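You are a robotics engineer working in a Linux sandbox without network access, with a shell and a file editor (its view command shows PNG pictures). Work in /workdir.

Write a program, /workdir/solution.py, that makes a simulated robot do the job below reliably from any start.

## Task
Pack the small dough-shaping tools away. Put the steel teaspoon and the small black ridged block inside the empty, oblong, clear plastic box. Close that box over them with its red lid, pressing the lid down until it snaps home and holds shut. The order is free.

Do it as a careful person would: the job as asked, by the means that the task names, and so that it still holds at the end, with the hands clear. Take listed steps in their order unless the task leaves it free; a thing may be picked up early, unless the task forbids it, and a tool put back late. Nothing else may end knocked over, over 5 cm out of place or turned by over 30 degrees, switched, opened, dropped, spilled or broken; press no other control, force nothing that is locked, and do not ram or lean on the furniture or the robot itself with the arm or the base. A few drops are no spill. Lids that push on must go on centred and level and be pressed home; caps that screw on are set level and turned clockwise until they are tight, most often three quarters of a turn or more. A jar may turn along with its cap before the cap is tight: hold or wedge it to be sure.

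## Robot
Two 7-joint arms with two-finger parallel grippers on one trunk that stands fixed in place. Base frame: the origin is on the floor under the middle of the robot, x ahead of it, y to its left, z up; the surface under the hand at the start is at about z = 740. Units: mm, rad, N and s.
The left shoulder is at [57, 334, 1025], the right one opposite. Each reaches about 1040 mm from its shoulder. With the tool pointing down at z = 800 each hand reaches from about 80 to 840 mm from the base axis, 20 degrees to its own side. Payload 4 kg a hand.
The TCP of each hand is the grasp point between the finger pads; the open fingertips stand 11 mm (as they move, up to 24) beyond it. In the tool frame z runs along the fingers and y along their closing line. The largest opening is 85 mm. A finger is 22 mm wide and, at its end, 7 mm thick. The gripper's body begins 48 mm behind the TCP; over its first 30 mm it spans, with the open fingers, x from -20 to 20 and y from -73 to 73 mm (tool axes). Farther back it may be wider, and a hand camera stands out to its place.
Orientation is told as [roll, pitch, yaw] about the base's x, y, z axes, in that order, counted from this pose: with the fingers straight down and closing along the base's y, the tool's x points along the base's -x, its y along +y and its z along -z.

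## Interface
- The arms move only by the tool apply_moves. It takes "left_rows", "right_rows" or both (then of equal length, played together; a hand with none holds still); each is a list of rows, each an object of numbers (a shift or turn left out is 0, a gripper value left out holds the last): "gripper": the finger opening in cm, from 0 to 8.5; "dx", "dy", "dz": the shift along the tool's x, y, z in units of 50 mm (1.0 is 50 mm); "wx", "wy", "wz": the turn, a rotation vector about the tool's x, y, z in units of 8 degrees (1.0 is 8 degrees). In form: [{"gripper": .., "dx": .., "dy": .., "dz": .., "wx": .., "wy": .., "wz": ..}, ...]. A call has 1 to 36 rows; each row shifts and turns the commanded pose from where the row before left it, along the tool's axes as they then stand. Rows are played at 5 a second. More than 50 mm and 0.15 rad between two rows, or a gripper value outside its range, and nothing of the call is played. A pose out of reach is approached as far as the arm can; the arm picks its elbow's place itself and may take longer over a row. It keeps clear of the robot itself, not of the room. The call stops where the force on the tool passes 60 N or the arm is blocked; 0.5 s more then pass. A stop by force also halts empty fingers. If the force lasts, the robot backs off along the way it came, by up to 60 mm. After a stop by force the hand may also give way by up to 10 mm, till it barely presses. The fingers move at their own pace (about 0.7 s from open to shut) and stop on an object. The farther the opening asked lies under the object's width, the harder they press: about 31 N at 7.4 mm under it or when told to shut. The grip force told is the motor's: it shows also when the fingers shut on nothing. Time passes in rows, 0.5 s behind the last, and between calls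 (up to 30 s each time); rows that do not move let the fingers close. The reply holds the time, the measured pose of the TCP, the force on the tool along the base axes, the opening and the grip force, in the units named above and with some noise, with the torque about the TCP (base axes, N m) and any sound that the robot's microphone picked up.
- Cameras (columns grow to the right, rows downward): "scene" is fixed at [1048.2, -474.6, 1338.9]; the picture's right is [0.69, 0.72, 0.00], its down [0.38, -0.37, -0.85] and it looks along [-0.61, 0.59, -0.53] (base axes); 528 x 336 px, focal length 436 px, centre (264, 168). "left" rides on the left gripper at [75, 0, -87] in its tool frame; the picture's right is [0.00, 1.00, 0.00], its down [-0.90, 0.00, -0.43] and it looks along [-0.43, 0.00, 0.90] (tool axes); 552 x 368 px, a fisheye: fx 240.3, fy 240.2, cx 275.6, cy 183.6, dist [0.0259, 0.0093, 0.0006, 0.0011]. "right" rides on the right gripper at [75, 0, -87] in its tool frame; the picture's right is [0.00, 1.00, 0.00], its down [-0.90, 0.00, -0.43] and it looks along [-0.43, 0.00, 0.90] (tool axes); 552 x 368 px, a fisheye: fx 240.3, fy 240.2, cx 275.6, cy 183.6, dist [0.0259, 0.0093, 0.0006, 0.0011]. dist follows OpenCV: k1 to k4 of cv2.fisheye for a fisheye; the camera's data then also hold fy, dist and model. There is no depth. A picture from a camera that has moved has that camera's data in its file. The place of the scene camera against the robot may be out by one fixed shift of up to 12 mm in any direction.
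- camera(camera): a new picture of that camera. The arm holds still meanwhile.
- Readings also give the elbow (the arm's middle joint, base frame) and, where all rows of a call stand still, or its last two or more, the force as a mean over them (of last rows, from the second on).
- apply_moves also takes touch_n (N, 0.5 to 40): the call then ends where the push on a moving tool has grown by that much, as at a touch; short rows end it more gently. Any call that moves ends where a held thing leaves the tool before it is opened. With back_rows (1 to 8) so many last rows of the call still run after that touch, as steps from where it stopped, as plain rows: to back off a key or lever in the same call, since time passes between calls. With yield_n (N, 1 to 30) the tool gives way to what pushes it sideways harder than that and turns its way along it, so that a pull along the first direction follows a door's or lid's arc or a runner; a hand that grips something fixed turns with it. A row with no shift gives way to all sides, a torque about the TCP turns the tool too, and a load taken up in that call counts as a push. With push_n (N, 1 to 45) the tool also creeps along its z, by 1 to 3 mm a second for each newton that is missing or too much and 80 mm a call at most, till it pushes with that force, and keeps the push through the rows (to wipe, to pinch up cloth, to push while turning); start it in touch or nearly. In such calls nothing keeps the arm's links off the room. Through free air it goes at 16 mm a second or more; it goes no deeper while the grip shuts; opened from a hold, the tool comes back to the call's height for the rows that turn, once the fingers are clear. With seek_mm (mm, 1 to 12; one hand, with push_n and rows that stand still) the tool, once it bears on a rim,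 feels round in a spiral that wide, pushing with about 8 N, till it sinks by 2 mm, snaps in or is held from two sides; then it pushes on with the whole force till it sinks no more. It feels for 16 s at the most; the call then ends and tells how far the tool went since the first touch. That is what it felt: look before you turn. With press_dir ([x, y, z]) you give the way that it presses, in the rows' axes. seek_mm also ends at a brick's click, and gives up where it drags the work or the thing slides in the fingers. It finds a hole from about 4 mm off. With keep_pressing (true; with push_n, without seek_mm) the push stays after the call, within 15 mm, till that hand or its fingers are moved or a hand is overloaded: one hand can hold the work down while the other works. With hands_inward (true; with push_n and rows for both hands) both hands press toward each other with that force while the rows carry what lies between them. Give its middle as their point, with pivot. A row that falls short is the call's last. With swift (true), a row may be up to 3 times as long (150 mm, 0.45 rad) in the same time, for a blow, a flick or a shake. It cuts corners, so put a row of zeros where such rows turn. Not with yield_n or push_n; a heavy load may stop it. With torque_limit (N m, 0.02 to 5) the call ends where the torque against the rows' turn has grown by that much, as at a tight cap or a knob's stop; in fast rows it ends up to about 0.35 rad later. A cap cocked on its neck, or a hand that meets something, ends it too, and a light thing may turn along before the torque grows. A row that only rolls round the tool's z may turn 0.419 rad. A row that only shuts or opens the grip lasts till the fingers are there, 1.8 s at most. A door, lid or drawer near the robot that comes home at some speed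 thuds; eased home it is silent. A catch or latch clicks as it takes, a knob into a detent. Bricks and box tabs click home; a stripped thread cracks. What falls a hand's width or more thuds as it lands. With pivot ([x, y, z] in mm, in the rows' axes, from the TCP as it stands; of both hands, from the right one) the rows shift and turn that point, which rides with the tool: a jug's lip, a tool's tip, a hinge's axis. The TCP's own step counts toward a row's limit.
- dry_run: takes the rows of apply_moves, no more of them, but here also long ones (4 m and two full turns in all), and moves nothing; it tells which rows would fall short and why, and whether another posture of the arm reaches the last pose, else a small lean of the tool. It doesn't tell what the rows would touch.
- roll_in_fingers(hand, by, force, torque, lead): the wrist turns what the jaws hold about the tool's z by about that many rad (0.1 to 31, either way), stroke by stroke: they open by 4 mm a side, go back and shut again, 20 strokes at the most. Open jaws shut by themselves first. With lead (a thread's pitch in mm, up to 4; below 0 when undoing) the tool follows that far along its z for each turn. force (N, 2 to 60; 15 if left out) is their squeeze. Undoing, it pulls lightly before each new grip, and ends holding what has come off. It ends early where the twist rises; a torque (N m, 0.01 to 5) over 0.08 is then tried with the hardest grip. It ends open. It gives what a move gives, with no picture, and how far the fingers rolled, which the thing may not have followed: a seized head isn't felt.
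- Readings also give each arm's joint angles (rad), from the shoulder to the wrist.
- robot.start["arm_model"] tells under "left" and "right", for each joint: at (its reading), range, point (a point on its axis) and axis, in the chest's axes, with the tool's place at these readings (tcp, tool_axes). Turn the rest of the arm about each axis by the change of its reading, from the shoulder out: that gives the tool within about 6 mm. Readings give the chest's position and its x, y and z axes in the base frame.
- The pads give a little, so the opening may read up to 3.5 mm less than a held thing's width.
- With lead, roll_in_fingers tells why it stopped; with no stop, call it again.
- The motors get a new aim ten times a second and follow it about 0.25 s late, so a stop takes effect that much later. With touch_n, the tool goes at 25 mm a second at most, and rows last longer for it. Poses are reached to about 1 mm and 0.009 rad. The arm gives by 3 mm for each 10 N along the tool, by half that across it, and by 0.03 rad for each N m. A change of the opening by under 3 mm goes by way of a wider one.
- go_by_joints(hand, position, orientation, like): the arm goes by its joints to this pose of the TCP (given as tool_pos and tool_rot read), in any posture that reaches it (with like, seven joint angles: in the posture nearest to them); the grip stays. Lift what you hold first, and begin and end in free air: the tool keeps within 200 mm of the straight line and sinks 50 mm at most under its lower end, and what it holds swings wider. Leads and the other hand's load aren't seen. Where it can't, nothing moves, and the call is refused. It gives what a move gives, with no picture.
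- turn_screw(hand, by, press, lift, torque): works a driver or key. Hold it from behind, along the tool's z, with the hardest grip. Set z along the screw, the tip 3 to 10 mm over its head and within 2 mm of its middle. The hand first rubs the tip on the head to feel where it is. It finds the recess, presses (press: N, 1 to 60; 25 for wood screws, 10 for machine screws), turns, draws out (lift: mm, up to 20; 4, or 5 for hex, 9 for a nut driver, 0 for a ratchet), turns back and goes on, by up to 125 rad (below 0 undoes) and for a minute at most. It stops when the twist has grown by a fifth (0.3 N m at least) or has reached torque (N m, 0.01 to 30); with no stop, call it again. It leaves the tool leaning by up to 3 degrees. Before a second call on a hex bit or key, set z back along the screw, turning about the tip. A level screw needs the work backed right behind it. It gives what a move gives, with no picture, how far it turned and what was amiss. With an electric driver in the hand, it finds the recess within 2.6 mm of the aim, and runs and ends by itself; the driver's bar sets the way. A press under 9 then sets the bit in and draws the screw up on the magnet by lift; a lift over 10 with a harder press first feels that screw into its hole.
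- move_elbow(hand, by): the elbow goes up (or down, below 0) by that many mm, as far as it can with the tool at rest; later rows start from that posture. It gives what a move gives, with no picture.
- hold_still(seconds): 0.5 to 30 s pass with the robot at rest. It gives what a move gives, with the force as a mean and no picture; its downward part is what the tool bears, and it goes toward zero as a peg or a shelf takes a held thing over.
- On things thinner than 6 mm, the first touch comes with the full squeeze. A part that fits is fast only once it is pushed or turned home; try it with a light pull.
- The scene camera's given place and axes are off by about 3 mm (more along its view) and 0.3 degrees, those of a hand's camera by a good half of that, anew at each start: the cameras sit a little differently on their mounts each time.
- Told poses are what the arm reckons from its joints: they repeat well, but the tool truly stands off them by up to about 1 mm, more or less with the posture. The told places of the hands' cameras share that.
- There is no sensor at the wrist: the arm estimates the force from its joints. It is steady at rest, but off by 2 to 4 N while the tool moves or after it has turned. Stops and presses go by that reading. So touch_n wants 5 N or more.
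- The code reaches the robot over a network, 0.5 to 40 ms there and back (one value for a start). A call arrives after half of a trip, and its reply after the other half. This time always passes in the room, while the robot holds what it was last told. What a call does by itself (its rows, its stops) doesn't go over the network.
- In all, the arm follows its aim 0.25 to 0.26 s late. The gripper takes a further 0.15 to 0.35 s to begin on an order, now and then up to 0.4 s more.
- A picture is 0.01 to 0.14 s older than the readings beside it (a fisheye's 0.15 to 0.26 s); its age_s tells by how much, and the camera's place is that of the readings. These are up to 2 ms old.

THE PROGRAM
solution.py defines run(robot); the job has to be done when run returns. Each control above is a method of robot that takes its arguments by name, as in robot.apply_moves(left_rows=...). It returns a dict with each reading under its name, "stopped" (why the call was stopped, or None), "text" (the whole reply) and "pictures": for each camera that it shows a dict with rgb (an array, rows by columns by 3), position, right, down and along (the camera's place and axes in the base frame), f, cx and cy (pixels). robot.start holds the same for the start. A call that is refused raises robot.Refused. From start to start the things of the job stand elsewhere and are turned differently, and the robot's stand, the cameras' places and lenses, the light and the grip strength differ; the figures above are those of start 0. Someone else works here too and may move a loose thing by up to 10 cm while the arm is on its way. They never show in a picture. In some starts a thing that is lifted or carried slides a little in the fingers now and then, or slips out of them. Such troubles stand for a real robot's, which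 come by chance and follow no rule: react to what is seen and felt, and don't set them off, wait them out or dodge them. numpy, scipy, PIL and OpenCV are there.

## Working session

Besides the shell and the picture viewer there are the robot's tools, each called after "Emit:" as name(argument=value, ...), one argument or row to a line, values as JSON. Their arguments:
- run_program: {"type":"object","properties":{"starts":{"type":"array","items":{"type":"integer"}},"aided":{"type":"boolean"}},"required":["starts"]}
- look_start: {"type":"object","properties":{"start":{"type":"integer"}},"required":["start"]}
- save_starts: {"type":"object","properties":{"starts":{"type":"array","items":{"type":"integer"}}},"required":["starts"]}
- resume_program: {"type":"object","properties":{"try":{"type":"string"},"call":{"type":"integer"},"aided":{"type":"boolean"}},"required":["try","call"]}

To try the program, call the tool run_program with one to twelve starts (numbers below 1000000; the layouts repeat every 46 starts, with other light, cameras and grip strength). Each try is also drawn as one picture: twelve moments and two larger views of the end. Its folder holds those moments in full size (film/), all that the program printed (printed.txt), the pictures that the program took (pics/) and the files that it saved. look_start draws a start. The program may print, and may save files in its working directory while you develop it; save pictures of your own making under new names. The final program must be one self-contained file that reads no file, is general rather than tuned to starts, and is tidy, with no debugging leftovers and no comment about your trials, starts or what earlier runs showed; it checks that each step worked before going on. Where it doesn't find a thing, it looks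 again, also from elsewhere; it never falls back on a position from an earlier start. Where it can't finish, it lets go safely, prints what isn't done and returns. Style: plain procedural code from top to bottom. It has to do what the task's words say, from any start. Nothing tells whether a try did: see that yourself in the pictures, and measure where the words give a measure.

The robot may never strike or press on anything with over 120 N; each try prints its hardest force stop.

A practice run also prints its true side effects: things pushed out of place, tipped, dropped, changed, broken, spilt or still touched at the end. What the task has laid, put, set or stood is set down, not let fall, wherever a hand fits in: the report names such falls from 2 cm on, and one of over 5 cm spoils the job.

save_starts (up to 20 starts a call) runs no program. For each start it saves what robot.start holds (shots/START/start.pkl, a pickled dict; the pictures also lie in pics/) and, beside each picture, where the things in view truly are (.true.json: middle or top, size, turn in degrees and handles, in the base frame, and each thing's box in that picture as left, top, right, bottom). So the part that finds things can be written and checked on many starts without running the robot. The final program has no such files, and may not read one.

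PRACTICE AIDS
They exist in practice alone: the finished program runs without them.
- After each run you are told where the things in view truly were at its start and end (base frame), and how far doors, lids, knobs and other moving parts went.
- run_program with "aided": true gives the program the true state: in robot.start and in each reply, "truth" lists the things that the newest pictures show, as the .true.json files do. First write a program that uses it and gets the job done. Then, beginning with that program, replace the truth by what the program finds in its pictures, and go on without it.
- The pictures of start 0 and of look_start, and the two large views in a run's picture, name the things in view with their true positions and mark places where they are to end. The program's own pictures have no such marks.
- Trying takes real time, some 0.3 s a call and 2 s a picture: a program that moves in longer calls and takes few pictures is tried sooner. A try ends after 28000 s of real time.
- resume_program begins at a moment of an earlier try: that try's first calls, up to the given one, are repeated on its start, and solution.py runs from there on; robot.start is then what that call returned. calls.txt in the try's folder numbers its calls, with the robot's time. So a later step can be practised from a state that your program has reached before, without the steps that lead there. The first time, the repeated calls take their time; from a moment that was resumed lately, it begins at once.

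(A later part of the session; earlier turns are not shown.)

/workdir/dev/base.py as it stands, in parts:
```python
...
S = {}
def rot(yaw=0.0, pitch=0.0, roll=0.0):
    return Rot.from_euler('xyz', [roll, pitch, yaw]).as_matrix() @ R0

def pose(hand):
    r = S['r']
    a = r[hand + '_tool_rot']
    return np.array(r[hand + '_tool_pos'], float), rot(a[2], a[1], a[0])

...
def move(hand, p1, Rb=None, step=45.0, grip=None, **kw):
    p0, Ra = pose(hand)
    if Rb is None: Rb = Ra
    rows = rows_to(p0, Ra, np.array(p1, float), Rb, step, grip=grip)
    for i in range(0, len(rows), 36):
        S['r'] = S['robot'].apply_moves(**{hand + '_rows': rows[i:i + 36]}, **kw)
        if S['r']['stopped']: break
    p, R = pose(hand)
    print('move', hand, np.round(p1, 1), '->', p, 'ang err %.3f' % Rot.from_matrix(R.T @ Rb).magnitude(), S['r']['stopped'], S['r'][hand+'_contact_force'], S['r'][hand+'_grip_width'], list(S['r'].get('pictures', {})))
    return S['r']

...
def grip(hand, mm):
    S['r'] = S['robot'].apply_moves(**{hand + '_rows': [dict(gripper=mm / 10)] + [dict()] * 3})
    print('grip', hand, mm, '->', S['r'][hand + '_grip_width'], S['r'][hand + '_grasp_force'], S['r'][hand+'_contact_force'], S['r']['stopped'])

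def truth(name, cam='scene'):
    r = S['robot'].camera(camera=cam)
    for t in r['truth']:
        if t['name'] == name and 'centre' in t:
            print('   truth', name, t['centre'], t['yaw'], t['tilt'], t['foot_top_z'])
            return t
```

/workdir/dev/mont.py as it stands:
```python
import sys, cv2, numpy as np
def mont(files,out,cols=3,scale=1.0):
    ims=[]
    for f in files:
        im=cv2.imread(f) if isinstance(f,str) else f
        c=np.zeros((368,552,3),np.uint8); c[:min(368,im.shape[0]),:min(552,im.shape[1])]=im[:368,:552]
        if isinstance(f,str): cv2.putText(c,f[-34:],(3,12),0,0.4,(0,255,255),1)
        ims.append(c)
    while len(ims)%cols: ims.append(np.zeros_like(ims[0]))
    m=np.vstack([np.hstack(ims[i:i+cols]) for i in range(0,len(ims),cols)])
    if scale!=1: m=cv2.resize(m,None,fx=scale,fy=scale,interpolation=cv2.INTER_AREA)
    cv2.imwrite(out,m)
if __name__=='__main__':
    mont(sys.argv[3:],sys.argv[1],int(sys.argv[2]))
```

View /workdir/runs/004_start0/film.png

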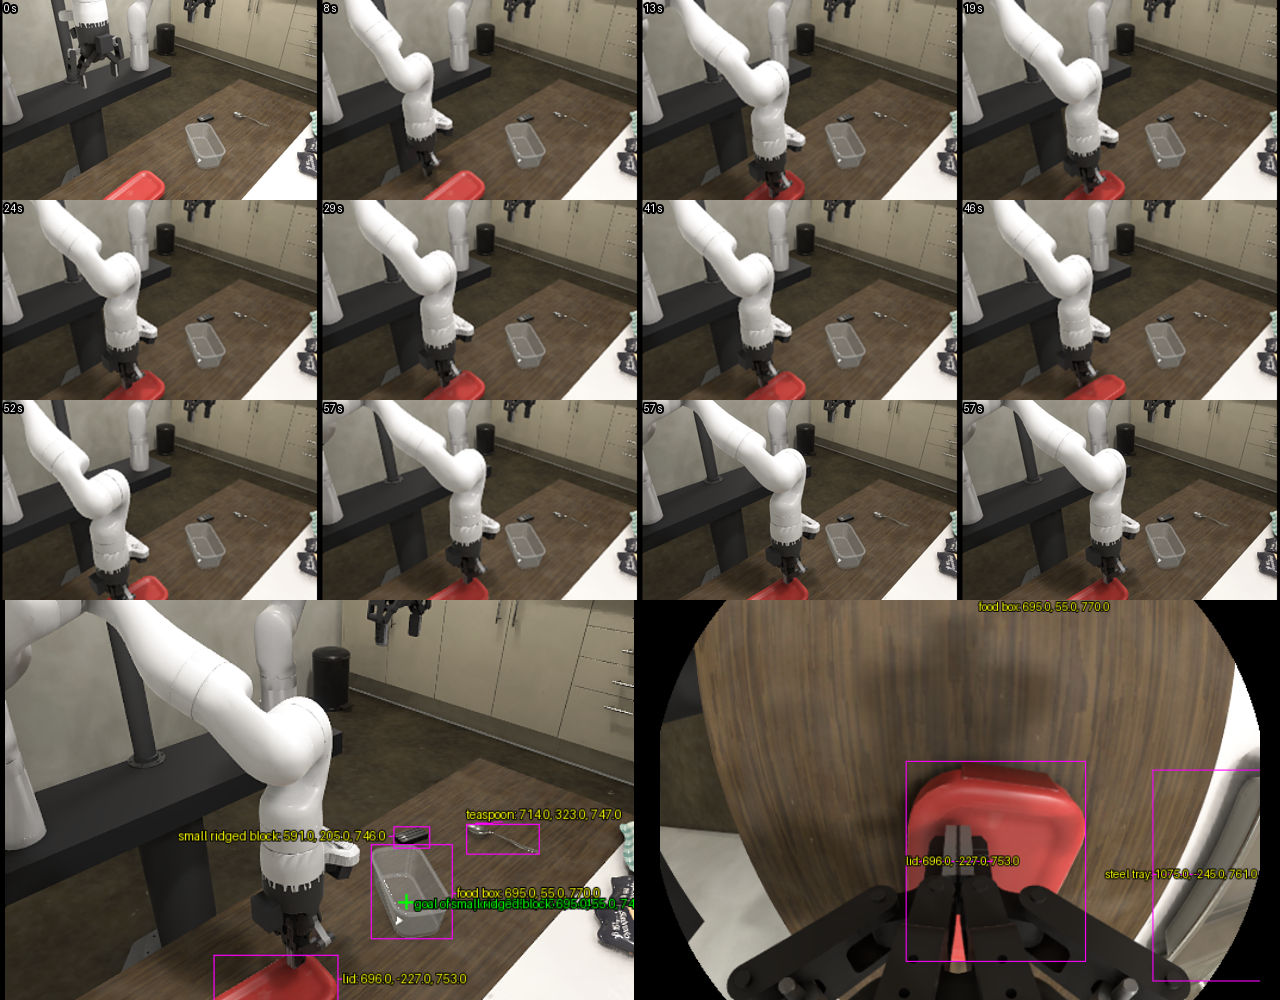

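```bash
cd /workdir; sed -i "s/S\['r'\]\['stopped'\], S\['r'\]\[hand+'_contact_force'\], S\['r'\]\[hand+'_grip_width'\], list(S\['r'\].get('pictures', {})))/str(S['r']['stopped'])[:20], S['r'][hand+'_contact_force'], S['r'][hand+'_grip_width'])/" dev/base.py
cat dev/base.py > solution.py; cat >> solution.py <<'E'

def run(robot):
    S['robot'] = robot; S['r'] = robot.start
    R = rot(-np.pi/2)
    move('right', [636, -220, 850], R, grip=26)
    move('right', [636, -220, 795], R)
    move('right', [636, -220, 770], R, step=2, touch_n=5)
    robot.camera(camera='right')
    grip('right', 0)
    robot.camera(camera='right')
    truth('lid','right')
    p,_=pose('right')
    move('right', p+[0,0,10], R, step=2)
    truth('lid','right')
    move('right', p+[0,0,80], R, step=10)
    truth('lid','right')
    S['r']=robot.hold_still(seconds=10)
    truth('lid','right')
    truth('lid')
E
```

```text
(no output)
```

Emit:
run_program(
  starts=[0],
  aided=true,
)

```text
start 0: the program ran to its end; ended at 22 s after 14 calls; force stops 0; side effects: none; picture: runs/005_start0/film.png
truly, at the start (base frame, mm): teaspoon middle [714.0, 323.0, 747.0], turned -166.0 degrees; food box top [695.0, 55.0, 744.0], turned 147.0 degrees; small ridged block middle [591.0, 205.0, 746.0], turned 74.0 degrees; food box middle [695.0, 55.0, 770.0], turned 147.0 degrees; lid middle [680.0, -220.0, 753.0], turned -90.0 degrees
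truly, at the end (base frame, mm): teaspoon middle [714.0, 323.0, 747.0], turned -166.0 degrees; food box top [695.0, 55.0, 744.0], turned 147.0 degrees; small ridged block middle [591.0, 205.0, 746.0], turned 74.0 degrees; food box middle [695.0, 55.0, 770.0], turned 147.0 degrees; lid middle [685.0, -220.0, 753.0], turned -89.0 degrees
move right [ 636 -220  850] -> [ 635.9 -218.7  850.5] ang err 0.003 None [2.1, -0.4, 0.8] 26.4
move right [ 636 -220  795] -> [ 636.2 -221.   795.5] ang err 0.003 None [2.8, -0.6, 1.9] 26.4
move right [ 636 -220  770] -> [ 636.9 -219.7  782.9] ang err 0.009 stopped in row 10 (r [-2.1, -0.4, 0.2] 26.4
grip right 0 -> 0.0 22.9 [0.6, 0.3, -0.5] stopped in row 3 (right hand): the held thing left the tool; the commanded pose is now the measured one
   truth lid [680.0, -220.0, 764.0] -89.0 18 [739.0, 788.0]
move right [ 635.3 -219.6  794. ] -> [ 636.5 -219.6  794.3] ang err 0.003 None [-0.7, -0.6, -1.2] 0.0
   truth lid [685.0, -220.0, 753.0] -89.0 3 [740.0, 767.0]
move right [ 635.3 -219.6  864. ] -> [ 634.2 -219.1  864.6] ang err 0.003 None [-0.2, 0.1, -1.7] 0.0
   truth lid [685.0, -220.0, 753.0] -89.0 3 [740.0, 767.0]
   truth lid [685.0, -220.0, 753.0] -89.0 3 [740.0, 767.0]
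   truth lid [685.0, -220.0, 753.0] -89.0 3 [740.0, 767.0]
```

```bash
cd /workdir; python3 dev/mont.py dev/m1.png 3 $(ls runs/005_start0/pics/*right.png | sed -n 2,4p)
```

```text
(no output)
```

View /workdir/dev/m1.png

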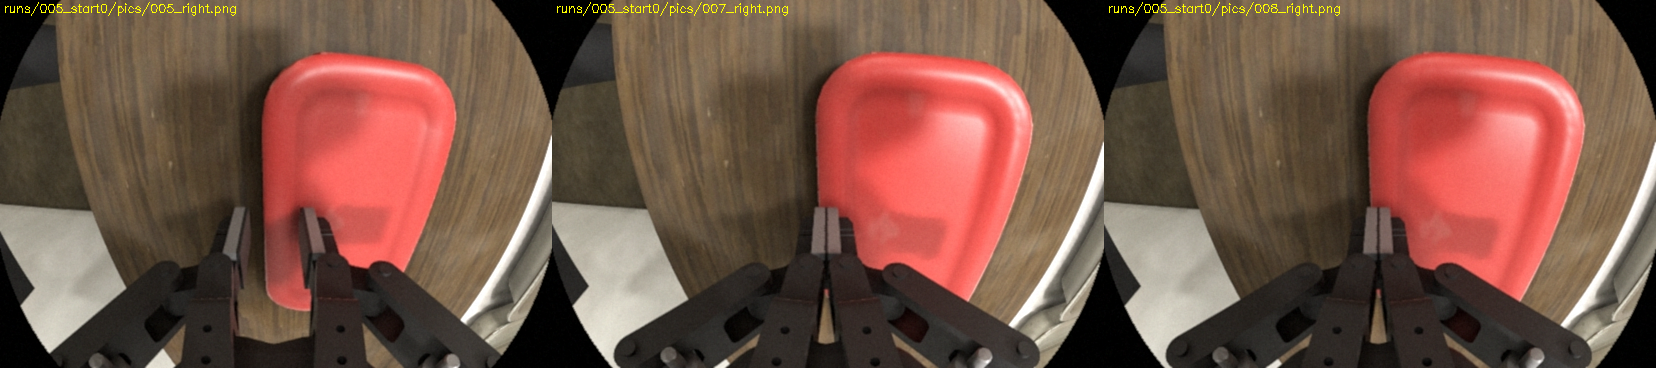

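```bash
cd /workdir; cat > dev/cam.py <<'E'
import numpy as np, cv2, json
def load(path):
    c=json.load(open(path.replace('.png','.json')))
    for k in ('position','right','down','along'): c[k]=np.array(c[k])
    c['rgb']=cv2.imread(path)[:,:,::-1].copy()
    return c
def project(c,P):
    d=np.asarray(P,float)-c['position']
    x,y,z=d@c['right'],d@c['down'],d@c['along']
    if c.get('model')=='fisheye':
        r=np.hypot(x,y)+1e-9; t=np.arctan2(r,z); k=c['dist']
        s=t*(1+k[0]*t**2+k[1]*t**4+k[2]*t**6+k[3]*t**8)/r
        return np.stack([c['cx']+c['f']*x*s,c['cy']+c['fy']*y*s],-1)
    return np.stack([c['cx']+c['f']*x/z,c['cy']+c['f']*y/z],-1)
def rays(c,uv):
    uv=np.asarray(uv,float)
    x=(uv[...,0]-c['cx'])/c['f']; y=(uv[...,1]-c['cy'])/c.get('fy',c['f'])
    if c.get('model')=='fisheye':
        r=np.hypot(x,y)+1e-9; t=r.copy(); k=c['dist']
        for _ in range(12): t=r/(1+k[0]*t**2+k[1]*t**4+k[2]*t**6+k[3]*t**8)
        x,y,z=x/r*np.sin(t),y/r*np.sin(t),np.cos(t)
    else: z=np.ones_like(x)
    return x[...,None]*c['right']+y[...,None]*c['down']+z[...,None]*c['along']
def hit(c,uv,val,ax=2):
    d=rays(c,uv); return c['position']+d*((val-c['position'][ax])/d[...,ax])[...,None]
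E
cd dev; python3 -c "
from cam import *
np.set_printoptions(precision=1,suppress=True)
c=load('../runs/003_start0/pics/020_right.png')
b=hit(c,[[311.3,253.7],[235.7,253.7]],740); print(b)
print(hit(c,[[313.5,277.5],[232.7,277.5]],b[:,1].mean(),1))
c=load('../runs/003_start0/pics/018_right.png')
b=hit(c,[[410-323/3-.5,320-(823-360)/3-.5],[410-490/3-.5,320-(823-360)/3-.5]],740); print(b)
print(hit(c,[[410-317/3-.5,320-(792-360)/3-.5],[410-495/3-.5,320-(792-360)/3-.5]],b[:,1].mean(),1))
"; cd ..
cat dev/base.py > solution.py; cat >> solution.py <<'E'

def run(robot):
    S['robot'] = robot; S['r'] = robot.start
    R = rot(-np.pi/2)
    move('right', [680, -135, 850], R)
    for y in (-60,-90,-120):
        move('right', [680, y-75+0, 790], R)
        robot.camera(camera='right')
    R = rot(0)
    move('right', [680, -135, 850], R)
    move('right', [720, -130, 790], R)
    robot.camera(camera='right')
    move('right', [640, -130, 790], R)
    robot.camera(camera='right')
    move('right', [640, -300, 790], R)
    robot.camera(camera='right')
    move('right', [640, -100, 900], R)
    move('left', [640, 200, 850], rot(np.pi/2+0.0,1.0))
    robot.camera(camera='left')
    robot.camera(camera='scene')
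    
E
```

```text
[[ 706.8 -140.2  740. ]
 [ 652.5 -140.6  740. ]]
[[ 705.5 -140.4  763.2]
 [ 653.6 -140.4  763.5]]
[[ 705.3 -134.1  740. ]
 [ 653.3 -134.2  740. ]]
[[ 704.5 -134.1  764.3]
 [ 654.5 -134.1  764.5]]
```

Emit:
run_program(
  starts=[0],
  aided=true,
)

```text
start 0: the program ran to its end; ended at 18 s after 18 calls; force stops 0; side effects: none; picture: runs/006_start0/film.png
truly, at the start (base frame, mm): teaspoon middle [714.0, 323.0, 747.0], turned -166.0 degrees; food box top [695.0, 55.0, 744.0], turned 147.0 degrees; small ridged block middle [591.0, 205.0, 746.0], turned 74.0 degrees; food box middle [695.0, 55.0, 770.0], turned 147.0 degrees; lid middle [680.0, -220.0, 753.0], turned -90.0 degrees
truly, at the end (base frame, mm): teaspoon middle [714.0, 323.0, 747.0], turned -166.0 degrees; food box top [695.0, 55.0, 744.0], turned 147.0 degrees; small ridged block middle [591.0, 205.0, 746.0], turned 74.0 degrees; food box middle [695.0, 55.0, 770.0], turned 147.0 degrees; lid middle [680.0, -220.0, 753.0], turned -90.0 degrees; salt bag middle [987.0, 245.0, 756.0], turned -62.0 degrees; salt bag middle [969.0, 342.0, 756.0], turned -80.0 degrees; small piece of dough middle [1031.0, 0.0, 749.0]; sugar bag middle [966.0, 492.0, 766.0], turned -70.0 degrees
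move right [ 680 -135  850] -> [ 680.2 -134.2  850.8] ang err 0.002 None [1.9, -0.5, 1.0] 85.1
move right [ 680 -135  790] -> [ 679.2 -135.6  789.9] ang err 0.003 None [2.8, -0.9, 1.7] 85.1
move right [ 680 -165  790] -> [ 680.5 -163.6  789.4] ang err 0.003 None [1.2, -0.5, 0.8] 85.1
move right [ 680 -195  790] -> [ 679.5 -196.4  790.2] ang err 0.003 None [2.1, -1.0, 0.5] 85.1
move right [ 680 -135  850] -> [ 680.9 -134.7  850.4] ang err 0.004 None [0.4, -0.3, -1.0] 85.1
move right [ 720 -130  790] -> [ 719.2 -130.3  789.3] ang err 0.003 None [-0.9, -0.1, -0.6] 85.1
move right [ 640 -130  790] -> [ 640.1 -130.1  791.6] ang err 0.007 None [-0.2, -1.1, 1.7] 85.1
move right [ 640 -300  790] -> [ 640.9 -299.2  789.2] ang err 0.011 None [-0.7, -0.3, -2.1] 85.1
move right [ 640 -100  900] -> [640.  -99.9 898.3] ang err 0.009 None [-0.4, -0.9, -1.2] 85.1
move left [640 200 850] -> [639.1 199.3 849.5] ang err 0.004 None [-0.4, -0.2, -0.2] 85.1
```

```bash
cd /workdir; ls runs/006_start0/pics/*png; cat > dev/z.py <<'E'
import cv2, numpy as np, glob
F=sorted(glob.glob('runs/006_start0/pics/*right.png'))[1:]
def c(f,x0,y0,w,h,s):
    im=cv2.imread(f)[y0:y0+h,x0:x0+w]
    im=(255*(im/255.)**0.8).astype(np.uint8)
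    return cv2.resize(im,None,fx=s,fy=s,interpolation=cv2.INTER_CUBIC)
I=[c(F[0],140,130,270,150,3),c(F[2],140,20,270,150,3),c(F[3],100,40,270,150,3),c(F[4],100,170,270,150,3),c(F[5],230,170,270,150,3),c(glob.glob('runs/006_start0/pics/*scene.png')[0].replace('000','zzz') if 0 else sorted(glob.glob('runs/006_start0/pics/*scene.png'))[-1],180,80,270,150,3)]
cv2.imwrite('dev/m1.png',np.vstack([np.hstack(I[i:i+2]) for i in (0,2,4)]))
E
python3 dev/z.py
```

```text
runs/006_start0/pics/000_left.png
runs/006_start0/pics/000_right.png
runs/006_start0/pics/000_scene.png
runs/006_start0/pics/003_right.png
runs/006_start0/pics/006_right.png
runs/006_start0/pics/008_right.png
runs/006_start0/pics/012_right.png
runs/006_start0/pics/014_right.png
runs/006_start0/pics/016_right.png
runs/006_start0/pics/020_left.png
runs/006_start0/pics/021_scene.png
```

View /workdir/dev/m1.png

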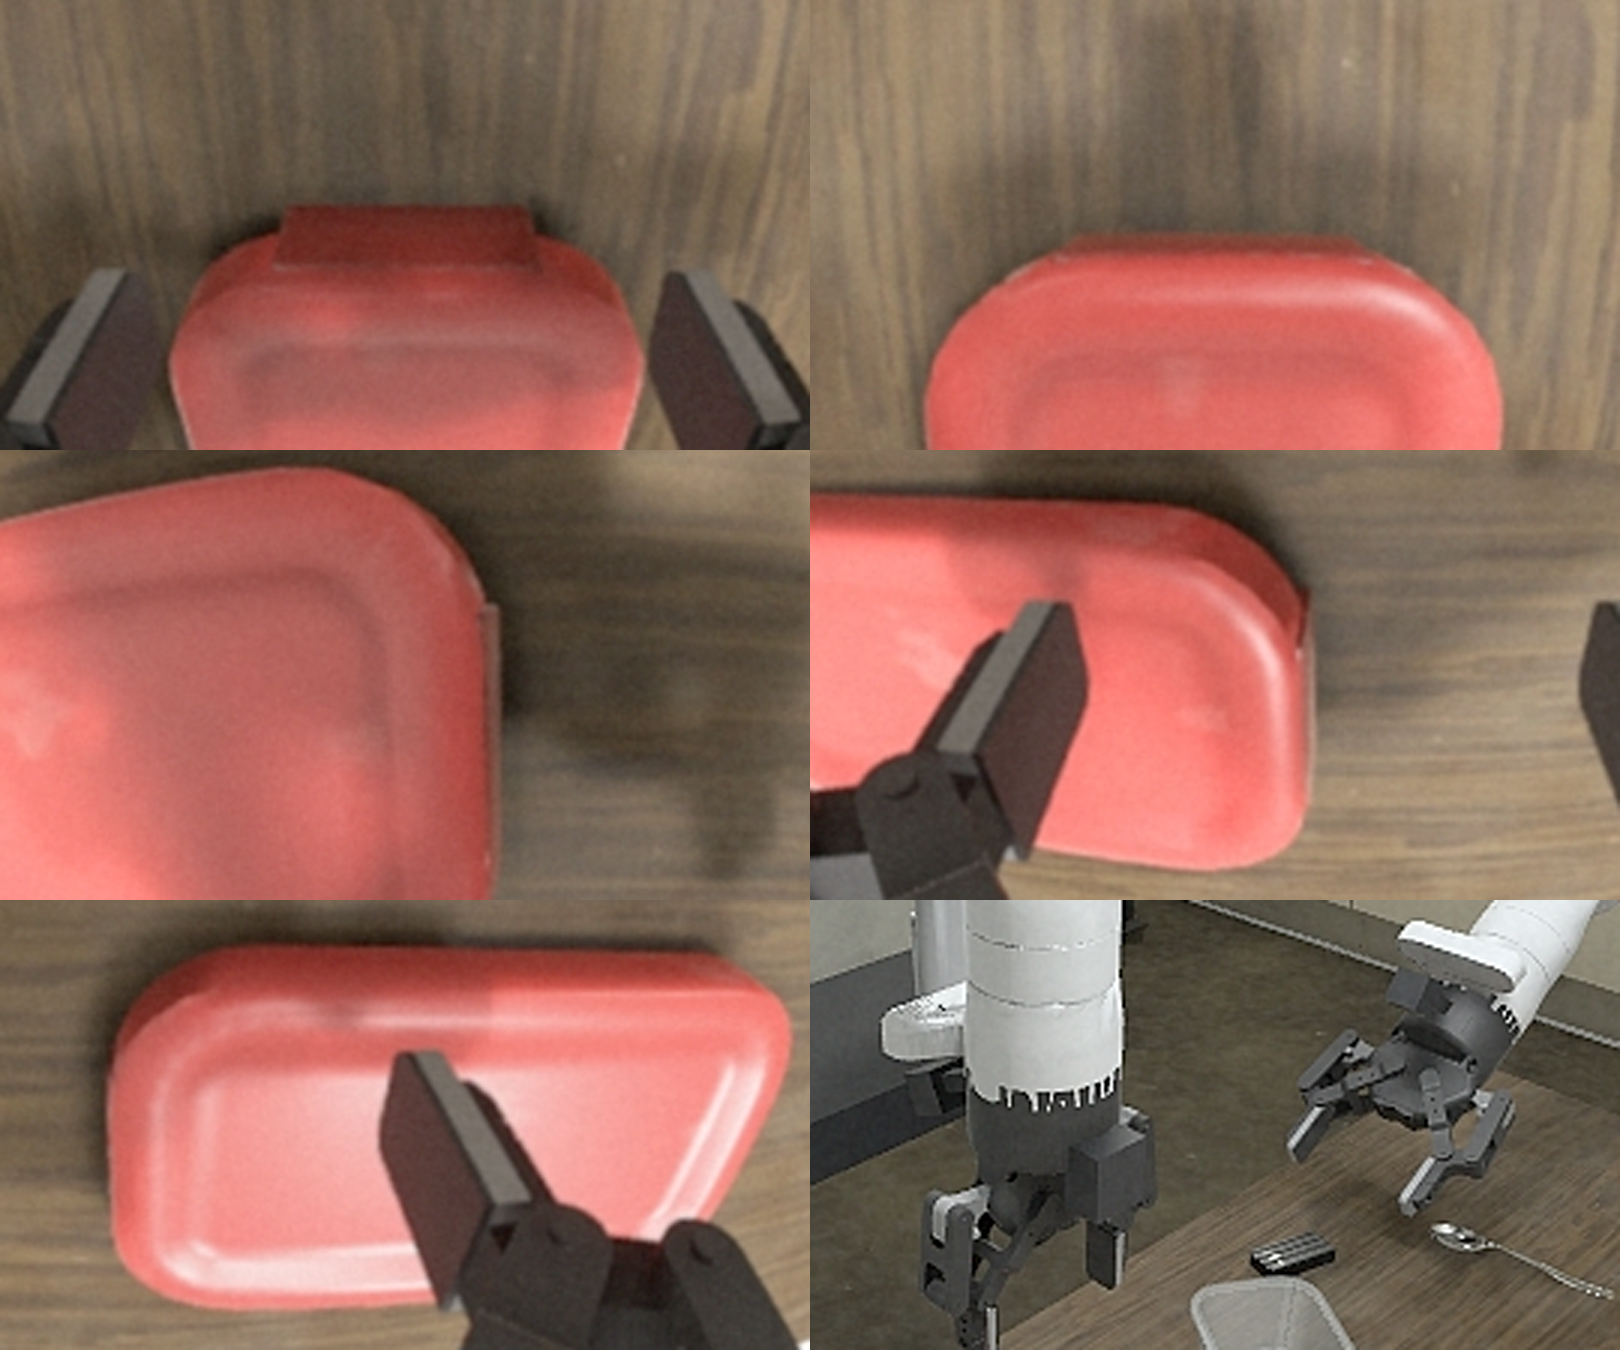

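```bash
cd /workdir; cat dev/base.py > solution.py; cat >> solution.py <<'E'

def run(robot):
    S['robot'] = robot; S['r'] = robot.start
    R = Rot.from_rotvec([0.055,0,0]).as_matrix() @ rot(-np.pi/2)
    move('right', [680, -115, 850], R, grip=62)
    move('right', [680, -115, 780], R)
    move('right', [680, -115, 762], R, step=5)
    robot.camera(camera='right')
    move('right', [680, -131, 762], R, step=2)
    truth('lid','right')
    for g in (57,53,50,47):
        grip('right', g)
    truth('lid','right')
    p,_=pose('right')
    move('right', p+[0,0,10], R, step=2)
    truth('lid','right')
    move('right', p+[0,0,80], R, step=10)
    truth('lid','right')
    S['r']=robot.hold_still(seconds=10)
    truth('lid','right')
    grip('right', 0)
    S['r']=robot.hold_still(seconds=10)
    truth('lid','right')
    truth('lid')
    a=np.radians(147-180)
    c=np.array([695,55,0])+42*np.array([-np.sin(a),np.cos(a),0])
    move('left', c+[0,0,880], rot(a+np.pi), grip=35)
    move('left', c+[0,0,800], rot(a+np.pi), step=15)
    grip('left',0)
    move('left', c+[0,0,820], rot(a+np.pi), step=5)
    truth('food box')
    move('left', c+[-30,130,820], rot(a+np.pi-0.8), step=15)
    move('left', c+[-30,130,800], rot(a+np.pi-0.8), step=5)
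    grip('left',35)
    move('left', c+[-30,130,900], rot(a+np.pi-0.8), step=15)
    truth('food box')
E
```

```text
(no output)
```

Emit:
run_program(
  starts=[0],
  aided=true,
)

```text
start 0: the program ran to its end; ended at 58 s after 31 calls; force stops 0; side effects: food box/cap is still touched; picture: runs/007_start0/film.png
truly, at the start (base frame, mm): teaspoon middle [714.0, 323.0, 747.0], turned -166.0 degrees; food box top [695.0, 55.0, 744.0], turned 147.0 degrees; small ridged block middle [591.0, 205.0, 746.0], turned 74.0 degrees; food box middle [695.0, 55.0, 770.0], turned 147.0 degrees; lid middle [680.0, -220.0, 753.0], turned -90.0 degrees
truly, at the end (base frame, mm): teaspoon middle [714.0, 323.0, 747.0], turned -166.0 degrees; food box top [649.0, 211.0, 744.0], turned 101.0 degrees; small ridged block middle [588.0, 207.0, 746.0], turned 80.0 degrees; food box middle [649.0, 211.0, 770.0], turned 101.0 degrees; lid middle [681.0, -221.0, 832.0], turned -90.0 degrees; salt bag middle [987.0, 245.0, 756.0], turned -62.0 degrees; salt bag middle [969.0, 342.0, 756.0], turned -80.0 degrees; small piece of dough middle [1031.0, 0.0, 749.0]; sugar bag middle [966.0, 492.0, 766.0], turned -70.0 degrees; steel tray middle [1075.0, -245.0, 761.0], turned -91.0 degrees; clear plastic tub middle [1089.0, 304.0, 770.0], turned -90.0 degrees
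move right [ 680 -115  850] -> [ 679.6 -114.2  849.7] ang err 0.002 None [2.0, -0.3, 0.8] 62.3
move right [ 680 -115  780] -> [ 680.9 -115.7  781. ] ang err 0.004 None [3.0, -0.5, 2.0] 62.3
move right [ 680 -115  762] -> [ 679.4 -115.3  760.4] ang err 0.005 None [1.5, -0.6, 1.9] 62.3
move right [ 680 -131  762] -> [ 679.9 -130.2  763. ] ang err 0.008 None [2.6, 0.4, 0.3] 62.3
   truth lid [680.0, -220.0, 753.0] -90.0 3 [740.0, 767.0]
grip right 57 -> 57.2 0.1 [2.6, 0.0, 0.6] None
grip right 53 -> 53.2 0.1 [2.6, 0.1, 0.9] None
grip right 50 -> 50.4 0.2 [2.7, -0.4, 1.0] None
grip right 47 -> 50.0 8.6 [3.0, -0.2, 1.0] None
   truth lid [680.0, -221.0, 753.0] -90.0 3 [740.0, 767.0]
move right [ 679.9 -130.2  773.2] -> [ 680.8 -129.9  773.5] ang err 0.007 None [2.7, -0.6, -1.1] 50.0
   truth lid [681.0, -220.0, 763.0] -90.0 4 [749.0, 777.0]
move right [ 679.9 -130.2  843.2] -> [ 679.9 -130.5  842.2] ang err 0.005 None [2.2, 0.9, -1.3] 50.0
   truth lid [681.0, -221.0, 832.0] -90.0 4 [818.0, 846.0]
   truth lid [681.0, -221.0, 832.0] -90.0 4 [818.0, 846.0]
grip right 0 -> 50.0 29.4 [2.1, 0.3, -0.1] None
   truth lid [681.0, -221.0, 832.0] -90.0 4 [817.0, 846.0]
   truth lid [681.0, -221.0, 832.0] -90.0 4 [817.0, 846.0]
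move left [717.9  90.2 880. ] -> [717.9  89.4 880.3] ang err 0.005 None [-1.4, 0.3, -2.0] 34.8
move left [717.9  90.2 800. ] -> [718.1  90.3 801.4] ang err 0.006 None [1.1, 0.0, -0.8] 34.8
grip left 0 -> 7.2 30.6 [-2.0, -0.6, 1.5] None
move left [717.9  90.2 820. ] -> [718.6  91.2 816.2] ang err 0.012 None [-1.4, -0.2, -3.3] 7.2
   truth food box [698.0, 58.0, 782.0] 147.0 7 [746.0, 818.0]
move left [687.9 220.2 820. ] -> [686.4 220.5 820.1] ang err 0.006 None [0.0, -2.0, -3.2] 7.2
move left [687.9 220.2 800. ] -> [689.6 220.8 805.8] ang err 0.007 None [0.4, 2.5, 5.1] 7.2
grip left 35 -> 34.8 0.0 [-1.3, -0.3, -0.3] None
move left [687.9 220.2 900. ] -> [685.8 218.5 894.4] ang err 0.024 None [0.2, 1.0, -2.4] 34.8
   truth food box [649.0, 211.0, 770.0] 101.0 0 [740.0, 801.0]
```

```bash
cd /workdir; cat > dev/base.py <<'E'
import numpy as np, cv2, pickle
from scipy.spatial.transform import Rotation as Rot
np.set_printoptions(precision=1, suppress=True, linewidth=200)
R0 = np.diag([-1.0, 1.0, -1.0])
S = {}

def rot(yaw=0.0, pitch=0.0, roll=0.0):
    return Rot.from_euler('xyz', [roll, pitch, yaw]).as_matrix() @ R0

def pose(hand):
    r = S['r']
    a = r[hand + '_tool_rot']
    return np.array(r[hand + '_tool_pos'], float), rot(a[2], a[1], a[0])

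def begin(robot):
    S['robot'] = robot; S['r'] = robot.start
    for h in ('left','right'): S[h] = pose(h)

def rows_to(p0, Ra, p1, Rb, step=45.0, turn=0.14, grip=None):
    rv = Rot.from_matrix(Ra.T @ Rb).as_rotvec()
    n = int(max(1, np.ceil(np.linalg.norm(p1 - p0) / step), np.ceil(np.linalg.norm(rv) / turn)))
    rows = []
    for i in range(n):
        Ri = Ra @ Rot.from_rotvec(rv * i / n).as_matrix()
        d = Ri.T @ (p1 - p0) / n / 50
        w = rv / n / np.radians(8)
        row = dict(dx=d[0], dy=d[1], dz=d[2], wx=w[0], wy=w[1], wz=w[2])
        row = {k: float(v) for k, v in row.items()}
        if grip is not None: row['gripper'] = grip / 10
        rows.append(row)
    return rows

def move(hand, p1, Rb=None, step=45.0, grip=None, quiet=False, **kw):
    p0, Ra = S[hand]
    p1 = np.array(p1, float)
    if Rb is None: Rb = Ra
    rows = rows_to(p0, Ra, p1, Rb, step, grip=grip)
    for i in range(0, len(rows), 36):
        S['r'] = S['robot'].apply_moves(**{hand + '_rows': rows[i:i + 36]}, **kw)
        if S['r']['stopped']: break
    p, R = pose(hand)
    S[hand] = (p, R) if S['r']['stopped'] or np.linalg.norm(p - p1) > 8 else (p1, Rb)
    snd = [l for l in S['r']['text'].split('\n') if 'sound' in l or 'heard' in l]
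    if not quiet or snd: print('move', hand, p1, '->', p - p1, 'ang', 1000 * Rot.from_matrix(R @ Rb.T).as_rotvec(), str(S['r']['stopped'])[:20], S['r'][hand+'_contact_force'], S['r'][hand+'_grip_width'], snd)
    return S['r']

def grip(hand, mm):
    S['r'] = S['robot'].apply_moves(**{hand + '_rows': [dict(gripper=mm / 10)]})
    print('grip', hand, mm, '->', S['r'][hand + '_grip_width'], S['r'][hand + '_grasp_force'], S['r'][hand+'_contact_force'], S['r']['stopped'])

def truth(name, cam='scene'):
    r = S['robot'].camera(camera=cam)
    for t in r['truth']:
        if t['name'] == name and 'centre' in t:
            print('   truth', name, t['centre'], t['yaw'], t['tilt'], t['foot_top_z'])
            return t
def Rz(a): return Rot.from_rotvec([0,0,a]).as_matrix()
E
cat dev/base.py > solution.py; cat >> solution.py <<'E'

def run(robot):
    begin(robot)
    T = Rot.from_rotvec([0.055,0,0]).as_matrix()
    R = T @ rot(-np.pi/2)
    L = np.array([730,-220,0.])
    move('right', L+[0, 105, 850], R, grip=62)
    move('right', L+[0, 105, 780], R)
    move('right', L+[0, 105, 762], R, step=5)
    move('right', L+[0, 90, 762], R, step=2)
    grip('right', 0)
    move('right', L+[0, 90, 782], R, step=5)
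    move('right', L+[0, 90, 850], rot(-np.pi/2), step=15)
    t=truth('lid','right')
    p,Rn=pose('right')
    off = Rn.T@(np.array(t['centre'])-p); print(off)
    B=np.array([623,20,0.]); a=np.radians(-101-180)
    move('right', [650,-150,850], rot(-np.pi), step=25)
    Rb=rot(a)
    c=B-Rb@off*[1,1,0]
    move('right', c+[0,0,850], Rb, step=25)
    truth('lid','right')
    move('right', c+[0,0,825], Rb, step=5)
    truth('lid','right')
    for z in range(820,796,-2):
        move('right', c+[0,0,z], Rb, step=2)
        truth('lid','right')
        if S['r']['right_contact_force'][2]>6: break
    grip('right',62)
    truth('lid','right')
    p,_=pose('right')
    move('right', p+Rb@[10,0,0], Rb, step=5)
    move('right', p+Rb@[10,0,-60], Rb, step=25)
    truth('lid','right')
    move('right', B+[0,0,860], Rb, grip=0)
    move('right', B+[0,0,820], Rb, step=3, touch_n=5)
    truth('lid','right')
    p,_=pose('right')
    for dz in range(2,22,2):
        r=move('right', p-[0,0,dz], Rb, step=2)
        if S['r']['right_contact_force'][2]>45: break
    print(r['text'])
    move('right', B+[0,0,900], Rb)
    truth('lid','right')
    truth('food box','right')
E
```

```text
(no output)
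```

Emit:
run_program(
  starts=[1],
  aided=true,
)

```text
start 1: the program ran to its end; ended at 52 s after 50 calls; force stops 0; side effects: none; picture: runs/008_start1/film.png
truly, at the start (base frame, mm): teaspoon middle [728.0, 209.0, 747.0], turned 90.0 degrees; food box top [623.0, 20.0, 744.0], turned -101.0 degrees; small ridged block middle [630.0, 249.0, 746.0], turned -102.0 degrees; food box middle [623.0, 20.0, 770.0], turned -101.0 degrees; lid middle [730.0, -220.0, 753.0], turned -90.0 degrees
truly, at the end (base frame, mm): teaspoon middle [728.0, 209.0, 747.0], turned 90.0 degrees; small ridged block middle [630.0, 249.0, 746.0], turned -102.0 degrees; food box middle [615.0, 17.0, 770.0], turned -101.0 degrees; lid middle [615.0, 17.0, 799.0], turned 79.0 degrees
move right [604.2 -79.  871.9] -> [ 0.1 -0.1  0.5] ang [ 1.4 -3.3  3.2] None [0.5, 0.3, -2.5] 61.9 []
   truth lid [623.0, 20.0, 801.0] 79.0 0 [792.0, 809.0]
move right [623.  20. 860.] -> [ 0.1 -0.1  0.1] ang [0.4 2.  0.2] None [1.6, 0.0, -2.5] 0.0 []
move right [623.  20. 820.] -> [ 0.5 -0.1  8.9] ang [0.4 2.  0.2] stopped in row 13 (r [-1.6, -0.2, 2.3] 0.0 []
   truth lid [623.0, 20.0, 801.0] 79.0 0 [792.0, 809.0]
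move right [623.5  19.9 826.9] -> [0.2 0.  1.8] ang [ 2.  -0.4  0.2] None [-1.7, -0.3, 4.6] 0.0 []
move right [623.5  19.9 824.9] -> [0.6 0.4 3.6] ang [ 1.6 -2.3  0.2] None [-2.0, -0.6, 6.7] 0.0 []
move right [623.5  19.9 822.9] -> [0.6 0.4 5.5] ang [ 2.2 -4.5  0.2] None [-2.2, -1.0, 9.0] 0.0 []
move right [623.5  19.9 820.9] -> [0.7 0.5 7.4] ang [ 2.2 -4.5  0.2] None [-3.2, -1.7, 11.5] 0.0 []
move right [623.5  19.9 818.9] -> [0.7 0.1 8.4] ang [ 2.2 -4.5  0.2] None [-4.8, -2.7, 12.6] 0.0 ['heard: snap']
move right [623.5  19.9 816.9] -> [ 1.4  0.9 10. ] ang [ 3.2 -9.8 -1.8] None [-7.2, -5.2, 23.9] 0.0 []
move right [623.5  19.9 814.9] -> [ 2.1  1.6 12. ] ang [ 3.6 -7.8 -1.8] None [-8.3, -5.3, 38.9] 0.0 []
move right [623.5  19.9 812.9] -> [ 3.8  2.  14.8] ang [  6.2 -15.5   0.1] stopped in row 8 (ri [-1.7, 1.5, 5.3] 0.0 []
move right [623.5  19.9 810.9] -> [ 4.1  2.2 16.3] ang [  4.4 -14.1   0.1] None [-0.6, 0.1, 23.4] 0.0 []
move right [623.5  19.9 808.9] -> [ 3.9  2.5 17.6] ang [ 10.1 -21.3   0.1] None [-2.1, -0.9, 44.1] 0.0 []
clock: 50.6
left_tool_pos: [410.2, 206.9, 1119.5]
left_tool_rot: [-0.002, 0.0, 0.002]
left_contact_force: [-1.9, -1.4, 0.5]
left_moment: [0.13, -0.27, 0.06]
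left_grip_width: 85.0
left_grasp_force: 0.0
left_joint angles: [-0.012, 0.161, -0.417, 1.463, 0.065, 1.531, 2.737]
left_elbow: [125.1, 337.0, 1440.8]
right_tool_pos: [627.4, 22.4, 826.5]
right_tool_rot: [-0.019, -0.014, 1.379]
right_contact_force: [-2.1, -0.9, 44.1]
right_moment: [-0.34, -0.11, 0.14]
right_grip_width: 0.0
right_grasp_force: 22.9
right_joint angles: [0.649, 1.045, 0.264, 0.864, -0.239, 1.232, -2.203]
right_elbow: [354.1, -113.7, 1234.0]
right joints allow a turn about the tool's z of: [1.047, -5.76]
chest position: [-1.0, -0.2, 1024.7]
chest axes: [[1.0, 0.0, 0.0009], [0.0, 1.0, 0.0001], [-0.0009, -0.0001, 1.0]]
stops so far: 1
move right [623.  20. 900.] -> [ -6.5  -3.8 -35.1] ang [-10.8  33.7  -0.1] None [-0.6, 0.4, 1.3] 0.0 []
   truth lid [615.0, 17.0, 799.0] 79.0 0 [791.0, 808.0]
   truth food box [615.0, 17.0, 770.0] -101.0 0 [740.0, 801.0]
```

```bash
cd /workdir; cat $(ls -d runs/* | tail -1)/printed.txt | head -70
```

```text
move right [ 730. -115.  850.] -> [ 0.3 -0.6  0.7] ang [ 1.  -2.   1.7] None [1.2, -0.5, -1.1] 62.3 []
move right [ 730. -115.  780.] -> [-0.6  0.   0. ] ang [ 1.  -2.   1.7] None [1.9, 0.3, -1.2] 62.3 []
move right [ 730. -115.  762.] -> [0.3 0.8 0.7] ang [ 1.  -2.   1.7] None [1.4, -0.2, -2.2] 62.3 []
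move right [ 730. -130.  762.] -> [-0.1  0.3 -0.2] ang [ 1.  -2.   1.7] None [1.2, -1.0, -1.2] 62.3 []
grip right 0 -> 50.0 32.6 [1.8, -1.1, -1.0] None
move right [ 730. -130.  782.] -> [-0.1  0.1  0.4] ang [ 2.  -2.   1.7] None [1.7, 0.1, -1.6] 50.0 []
move right [ 730. -130.  850.] -> [0. 0. 0.] ang [1.  0.  1.8] None [0.1, 0.2, -2.7] 50.0 []
   truth lid [730.0, -221.0, 846.0] -90.0 0 [838.0, 855.0]
[-91.   -0.2   3.9]
move right [ 650. -150.  850.] -> [ 0.1 -0.1  0.3] ang [ 2.  -0.  -3.6] None [2.6, 0.5, -2.2] 50.0 []
move right [605.5 -69.3 850. ] -> [-0.3 -0.2  0.2] ang [ 1.4 -3.3 -1.8] None [0.0, -0.1, -1.6] 50.0 []
   truth lid [623.0, 20.0, 847.0] 79.0 0 [838.0, 856.0]
move right [605.5 -69.3 825. ] -> [0.  0.1 0.1] ang [ 3.5 -2.7  0.2] None [0.9, 0.7, -1.5] 50.0 []
   truth lid [623.0, 20.0, 822.0] 79.0 0 [813.0, 830.0]
move right [605.5 -69.3 820. ] -> [ 0.1  0.2 -0.1] ang [ 3.5 -2.7  0.2] None [1.4, 0.2, -1.1] 50.0 []
   truth lid [623.0, 20.0, 816.0] 79.0 0 [808.0, 825.0]
move right [605.5 -69.3 818. ] -> [0.1 0.1 0. ] ang [ 3.5 -2.7  0.2] None [1.2, 0.5, -1.7] 50.0 []
   truth lid [623.0, 20.0, 815.0] 79.0 0 [806.0, 823.0]
move right [605.5 -69.3 816. ] -> [ 0.2 -0.1  0.4] ang [ 3.5 -2.7  0.2] None [1.4, 1.0, -1.0] 50.0 []
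   truth lid [624.0, 20.0, 813.0] 79.0 0 [804.0, 822.0]
move right [605.5 -69.3 814. ] -> [ 0.2 -0.1 -0.2] ang [ 3.5 -2.7  0.2] None [0.5, 0.4, -1.1] 50.0 []
   truth lid [623.0, 20.0, 811.0] 79.0 0 [802.0, 819.0]
move right [605.5 -69.3 812. ] -> [0.2 0.1 0.3] ang [ 5.5 -3.1  0.2] None [-0.2, 0.0, -0.9] 50.0 []
   truth lid [624.0, 20.0, 809.0] 79.0 0 [801.0, 818.0]
move right [605.5 -69.3 810. ] -> [0.2 0.1 2.1] ang [ 5.9 -1.1  1.2] None [-1.1, -0.6, 1.8] 50.0 []
   truth lid [624.0, 20.0, 809.0] 79.0 0 [800.0, 818.0]
move right [605.5 -69.3 808. ] -> [0.4 0.  3.9] ang [9.2 0.3 1.2] None [-1.4, -1.2, 4.6] 50.0 []
   truth lid [624.0, 20.0, 809.0] 79.0 0 [800.0, 818.0]
move right [605.5 -69.3 806. ] -> [0.7 0.1 5.8] ang [11.2 -0.1  3.2] None [-2.0, -1.7, 7.2] 50.0 []
   truth lid [624.0, 20.0, 809.0] 79.0 0 [800.0, 818.0]
grip right 62 -> 61.9 0.0 [0.0, -0.2, -2.0] None
   truth lid [623.0, 20.0, 801.0] 79.0 0 [792.0, 809.0]
move right [604.2 -79.  811.9] -> [0.4 0.4 0.1] ang [ 2.2 -4.5  2.2] None [0.8, -0.1, -2.0] 61.9 []
move right [604.2 -79.  871.9] -> [ 0.1 -0.1  0.5] ang [ 1.4 -3.3  3.2] None [0.5, 0.3, -2.5] 61.9 []
   truth lid [623.0, 20.0, 801.0] 79.0 0 [792.0, 809.0]
move right [623.  20. 860.] -> [ 0.1 -0.1  0.1] ang [0.4 2.  0.2] None [1.6, 0.0, -2.5] 0.0 []
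move right [623.  20. 820.] -> [ 0.5 -0.1  8.9] ang [0.4 2.  0.2] stopped in row 13 (r [-1.6, -0.2, 2.3] 0.0 []
   truth lid [623.0, 20.0, 801.0] 79.0 0 [792.0, 809.0]
move right [623.5  19.9 826.9] -> [0.2 0.  1.8] ang [ 2.  -0.4  0.2] None [-1.7, -0.3, 4.6] 0.0 []
move right [623.5  19.9 824.9] -> [0.6 0.4 3.6] ang [ 1.6 -2.3  0.2] None [-2.0, -0.6, 6.7] 0.0 []
move right [623.5  19.9 822.9] -> [0.6 0.4 5.5] ang [ 2.2 -4.5  0.2] None [-2.2, -1.0, 9.0] 0.0 []
move right [623.5  19.9 820.9] -> [0.7 0.5 7.4] ang [ 2.2 -4.5  0.2] None [-3.2, -1.7, 11.5] 0.0 []
move right [623.5  19.9 818.9] -> [0.7 0.1 8.4] ang [ 2.2 -4.5  0.2] None [-4.8, -2.7, 12.6] 0.0 ['heard: snap']
move right [623.5  19.9 816.9] -> [ 1.4  0.9 10. ] ang [ 3.2 -9.8 -1.8] None [-7.2, -5.2, 23.9] 0.0 []
move right [623.5  19.9 814.9] -> [ 2.1  1.6 12. ] ang [ 3.6 -7.8 -1.8] None [-8.3, -5.3, 38.9] 0.0 []
move right [623.5  19.9 812.9] -> [ 3.8  2.  14.8] ang [  6.2 -15.5   0.1] stopped in row 8 (ri [-1.7, 1.5, 5.3] 0.0 []
move right [623.5  19.9 810.9] -> [ 4.1  2.2 16.3] ang [  4.4 -14.1   0.1] None [-0.6, 0.1, 23.4] 0.0 []
move right [623.5  19.9 808.9] -> [ 3.9  2.5 17.6] ang [ 10.1 -21.3   0.1] None [-2.1, -0.9, 44.1] 0.0 []
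clock: 50.6
left_tool_pos: [410.2, 206.9, 1119.5]
left_tool_rot: [-0.002, 0.0, 0.002]
left_contact_force: [-1.9, -1.4, 0.5]
left_moment: [0.13, -0.27, 0.06]
left_grip_width: 85.0
left_grasp_force: 0.0
left_joint angles: [-0.012, 0.161, -0.417, 1.463, 0.065, 1.531, 2.737]
left_elbow: [125.1, 337.0, 1440.8]
right_tool_pos: [627.4, 22.4, 826.5]
right_tool_rot: [-0.019, -0.014, 1.379]
right_contact_force: [-2.1, -0.9, 44.1]
right_moment: [-0.34, -0.11, 0.14]
right_grip_width: 0.0
right_grasp_force: 22.9
right_joint angles: [0.649, 1.045, 0.264, 0.864, -0.239, 1.232, -2.203]
right_elbow: [354.1, -113.7, 1234.0]
right joints allow a turn about the tool's z of: [1.047, -5.76]
chest position: [-1.0, -0.2, 1024.7]
chest axes: [[1.0, 0.0, 0.0009], [0.0, 1.0, 0.0001], [-0.0009, -0.0001, 1.0]]
stops so far: 1
move right [623.  20. 900.] -> [ -6.5  -3.8 -35.1] ang [-10.8  33.7  -0.1] None [-0.6, 0.4, 1.3] 0.0 []
```

```bash
cd /workdir; F=($(ls runs/008_start1/pics/*right.png)); echo ${#F[@]}; cat > dev/z.py <<'E'
import cv2, numpy as np, glob
F=sorted(glob.glob('runs/008_start1/pics/*right.png'))[1:]
def c(f,x0,y0,w,h,s):
    im=cv2.imread(f)[y0:y0+h,x0:x0+w]
    im=(255*(im/255.)**0.8).astype(np.uint8)
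    return cv2.resize(im,None,fx=s,fy=s,interpolation=cv2.INTER_CUBIC)
I=[c(F[i],140,150,270,190,3) for i in (0,2,7,10,11,12)]
cv2.imwrite('dev/m1.png',np.vstack([np.hstack(I[i:i+2]) for i in (0,2,4)]))
E
python3 dev/z.py
```

```text
17
```

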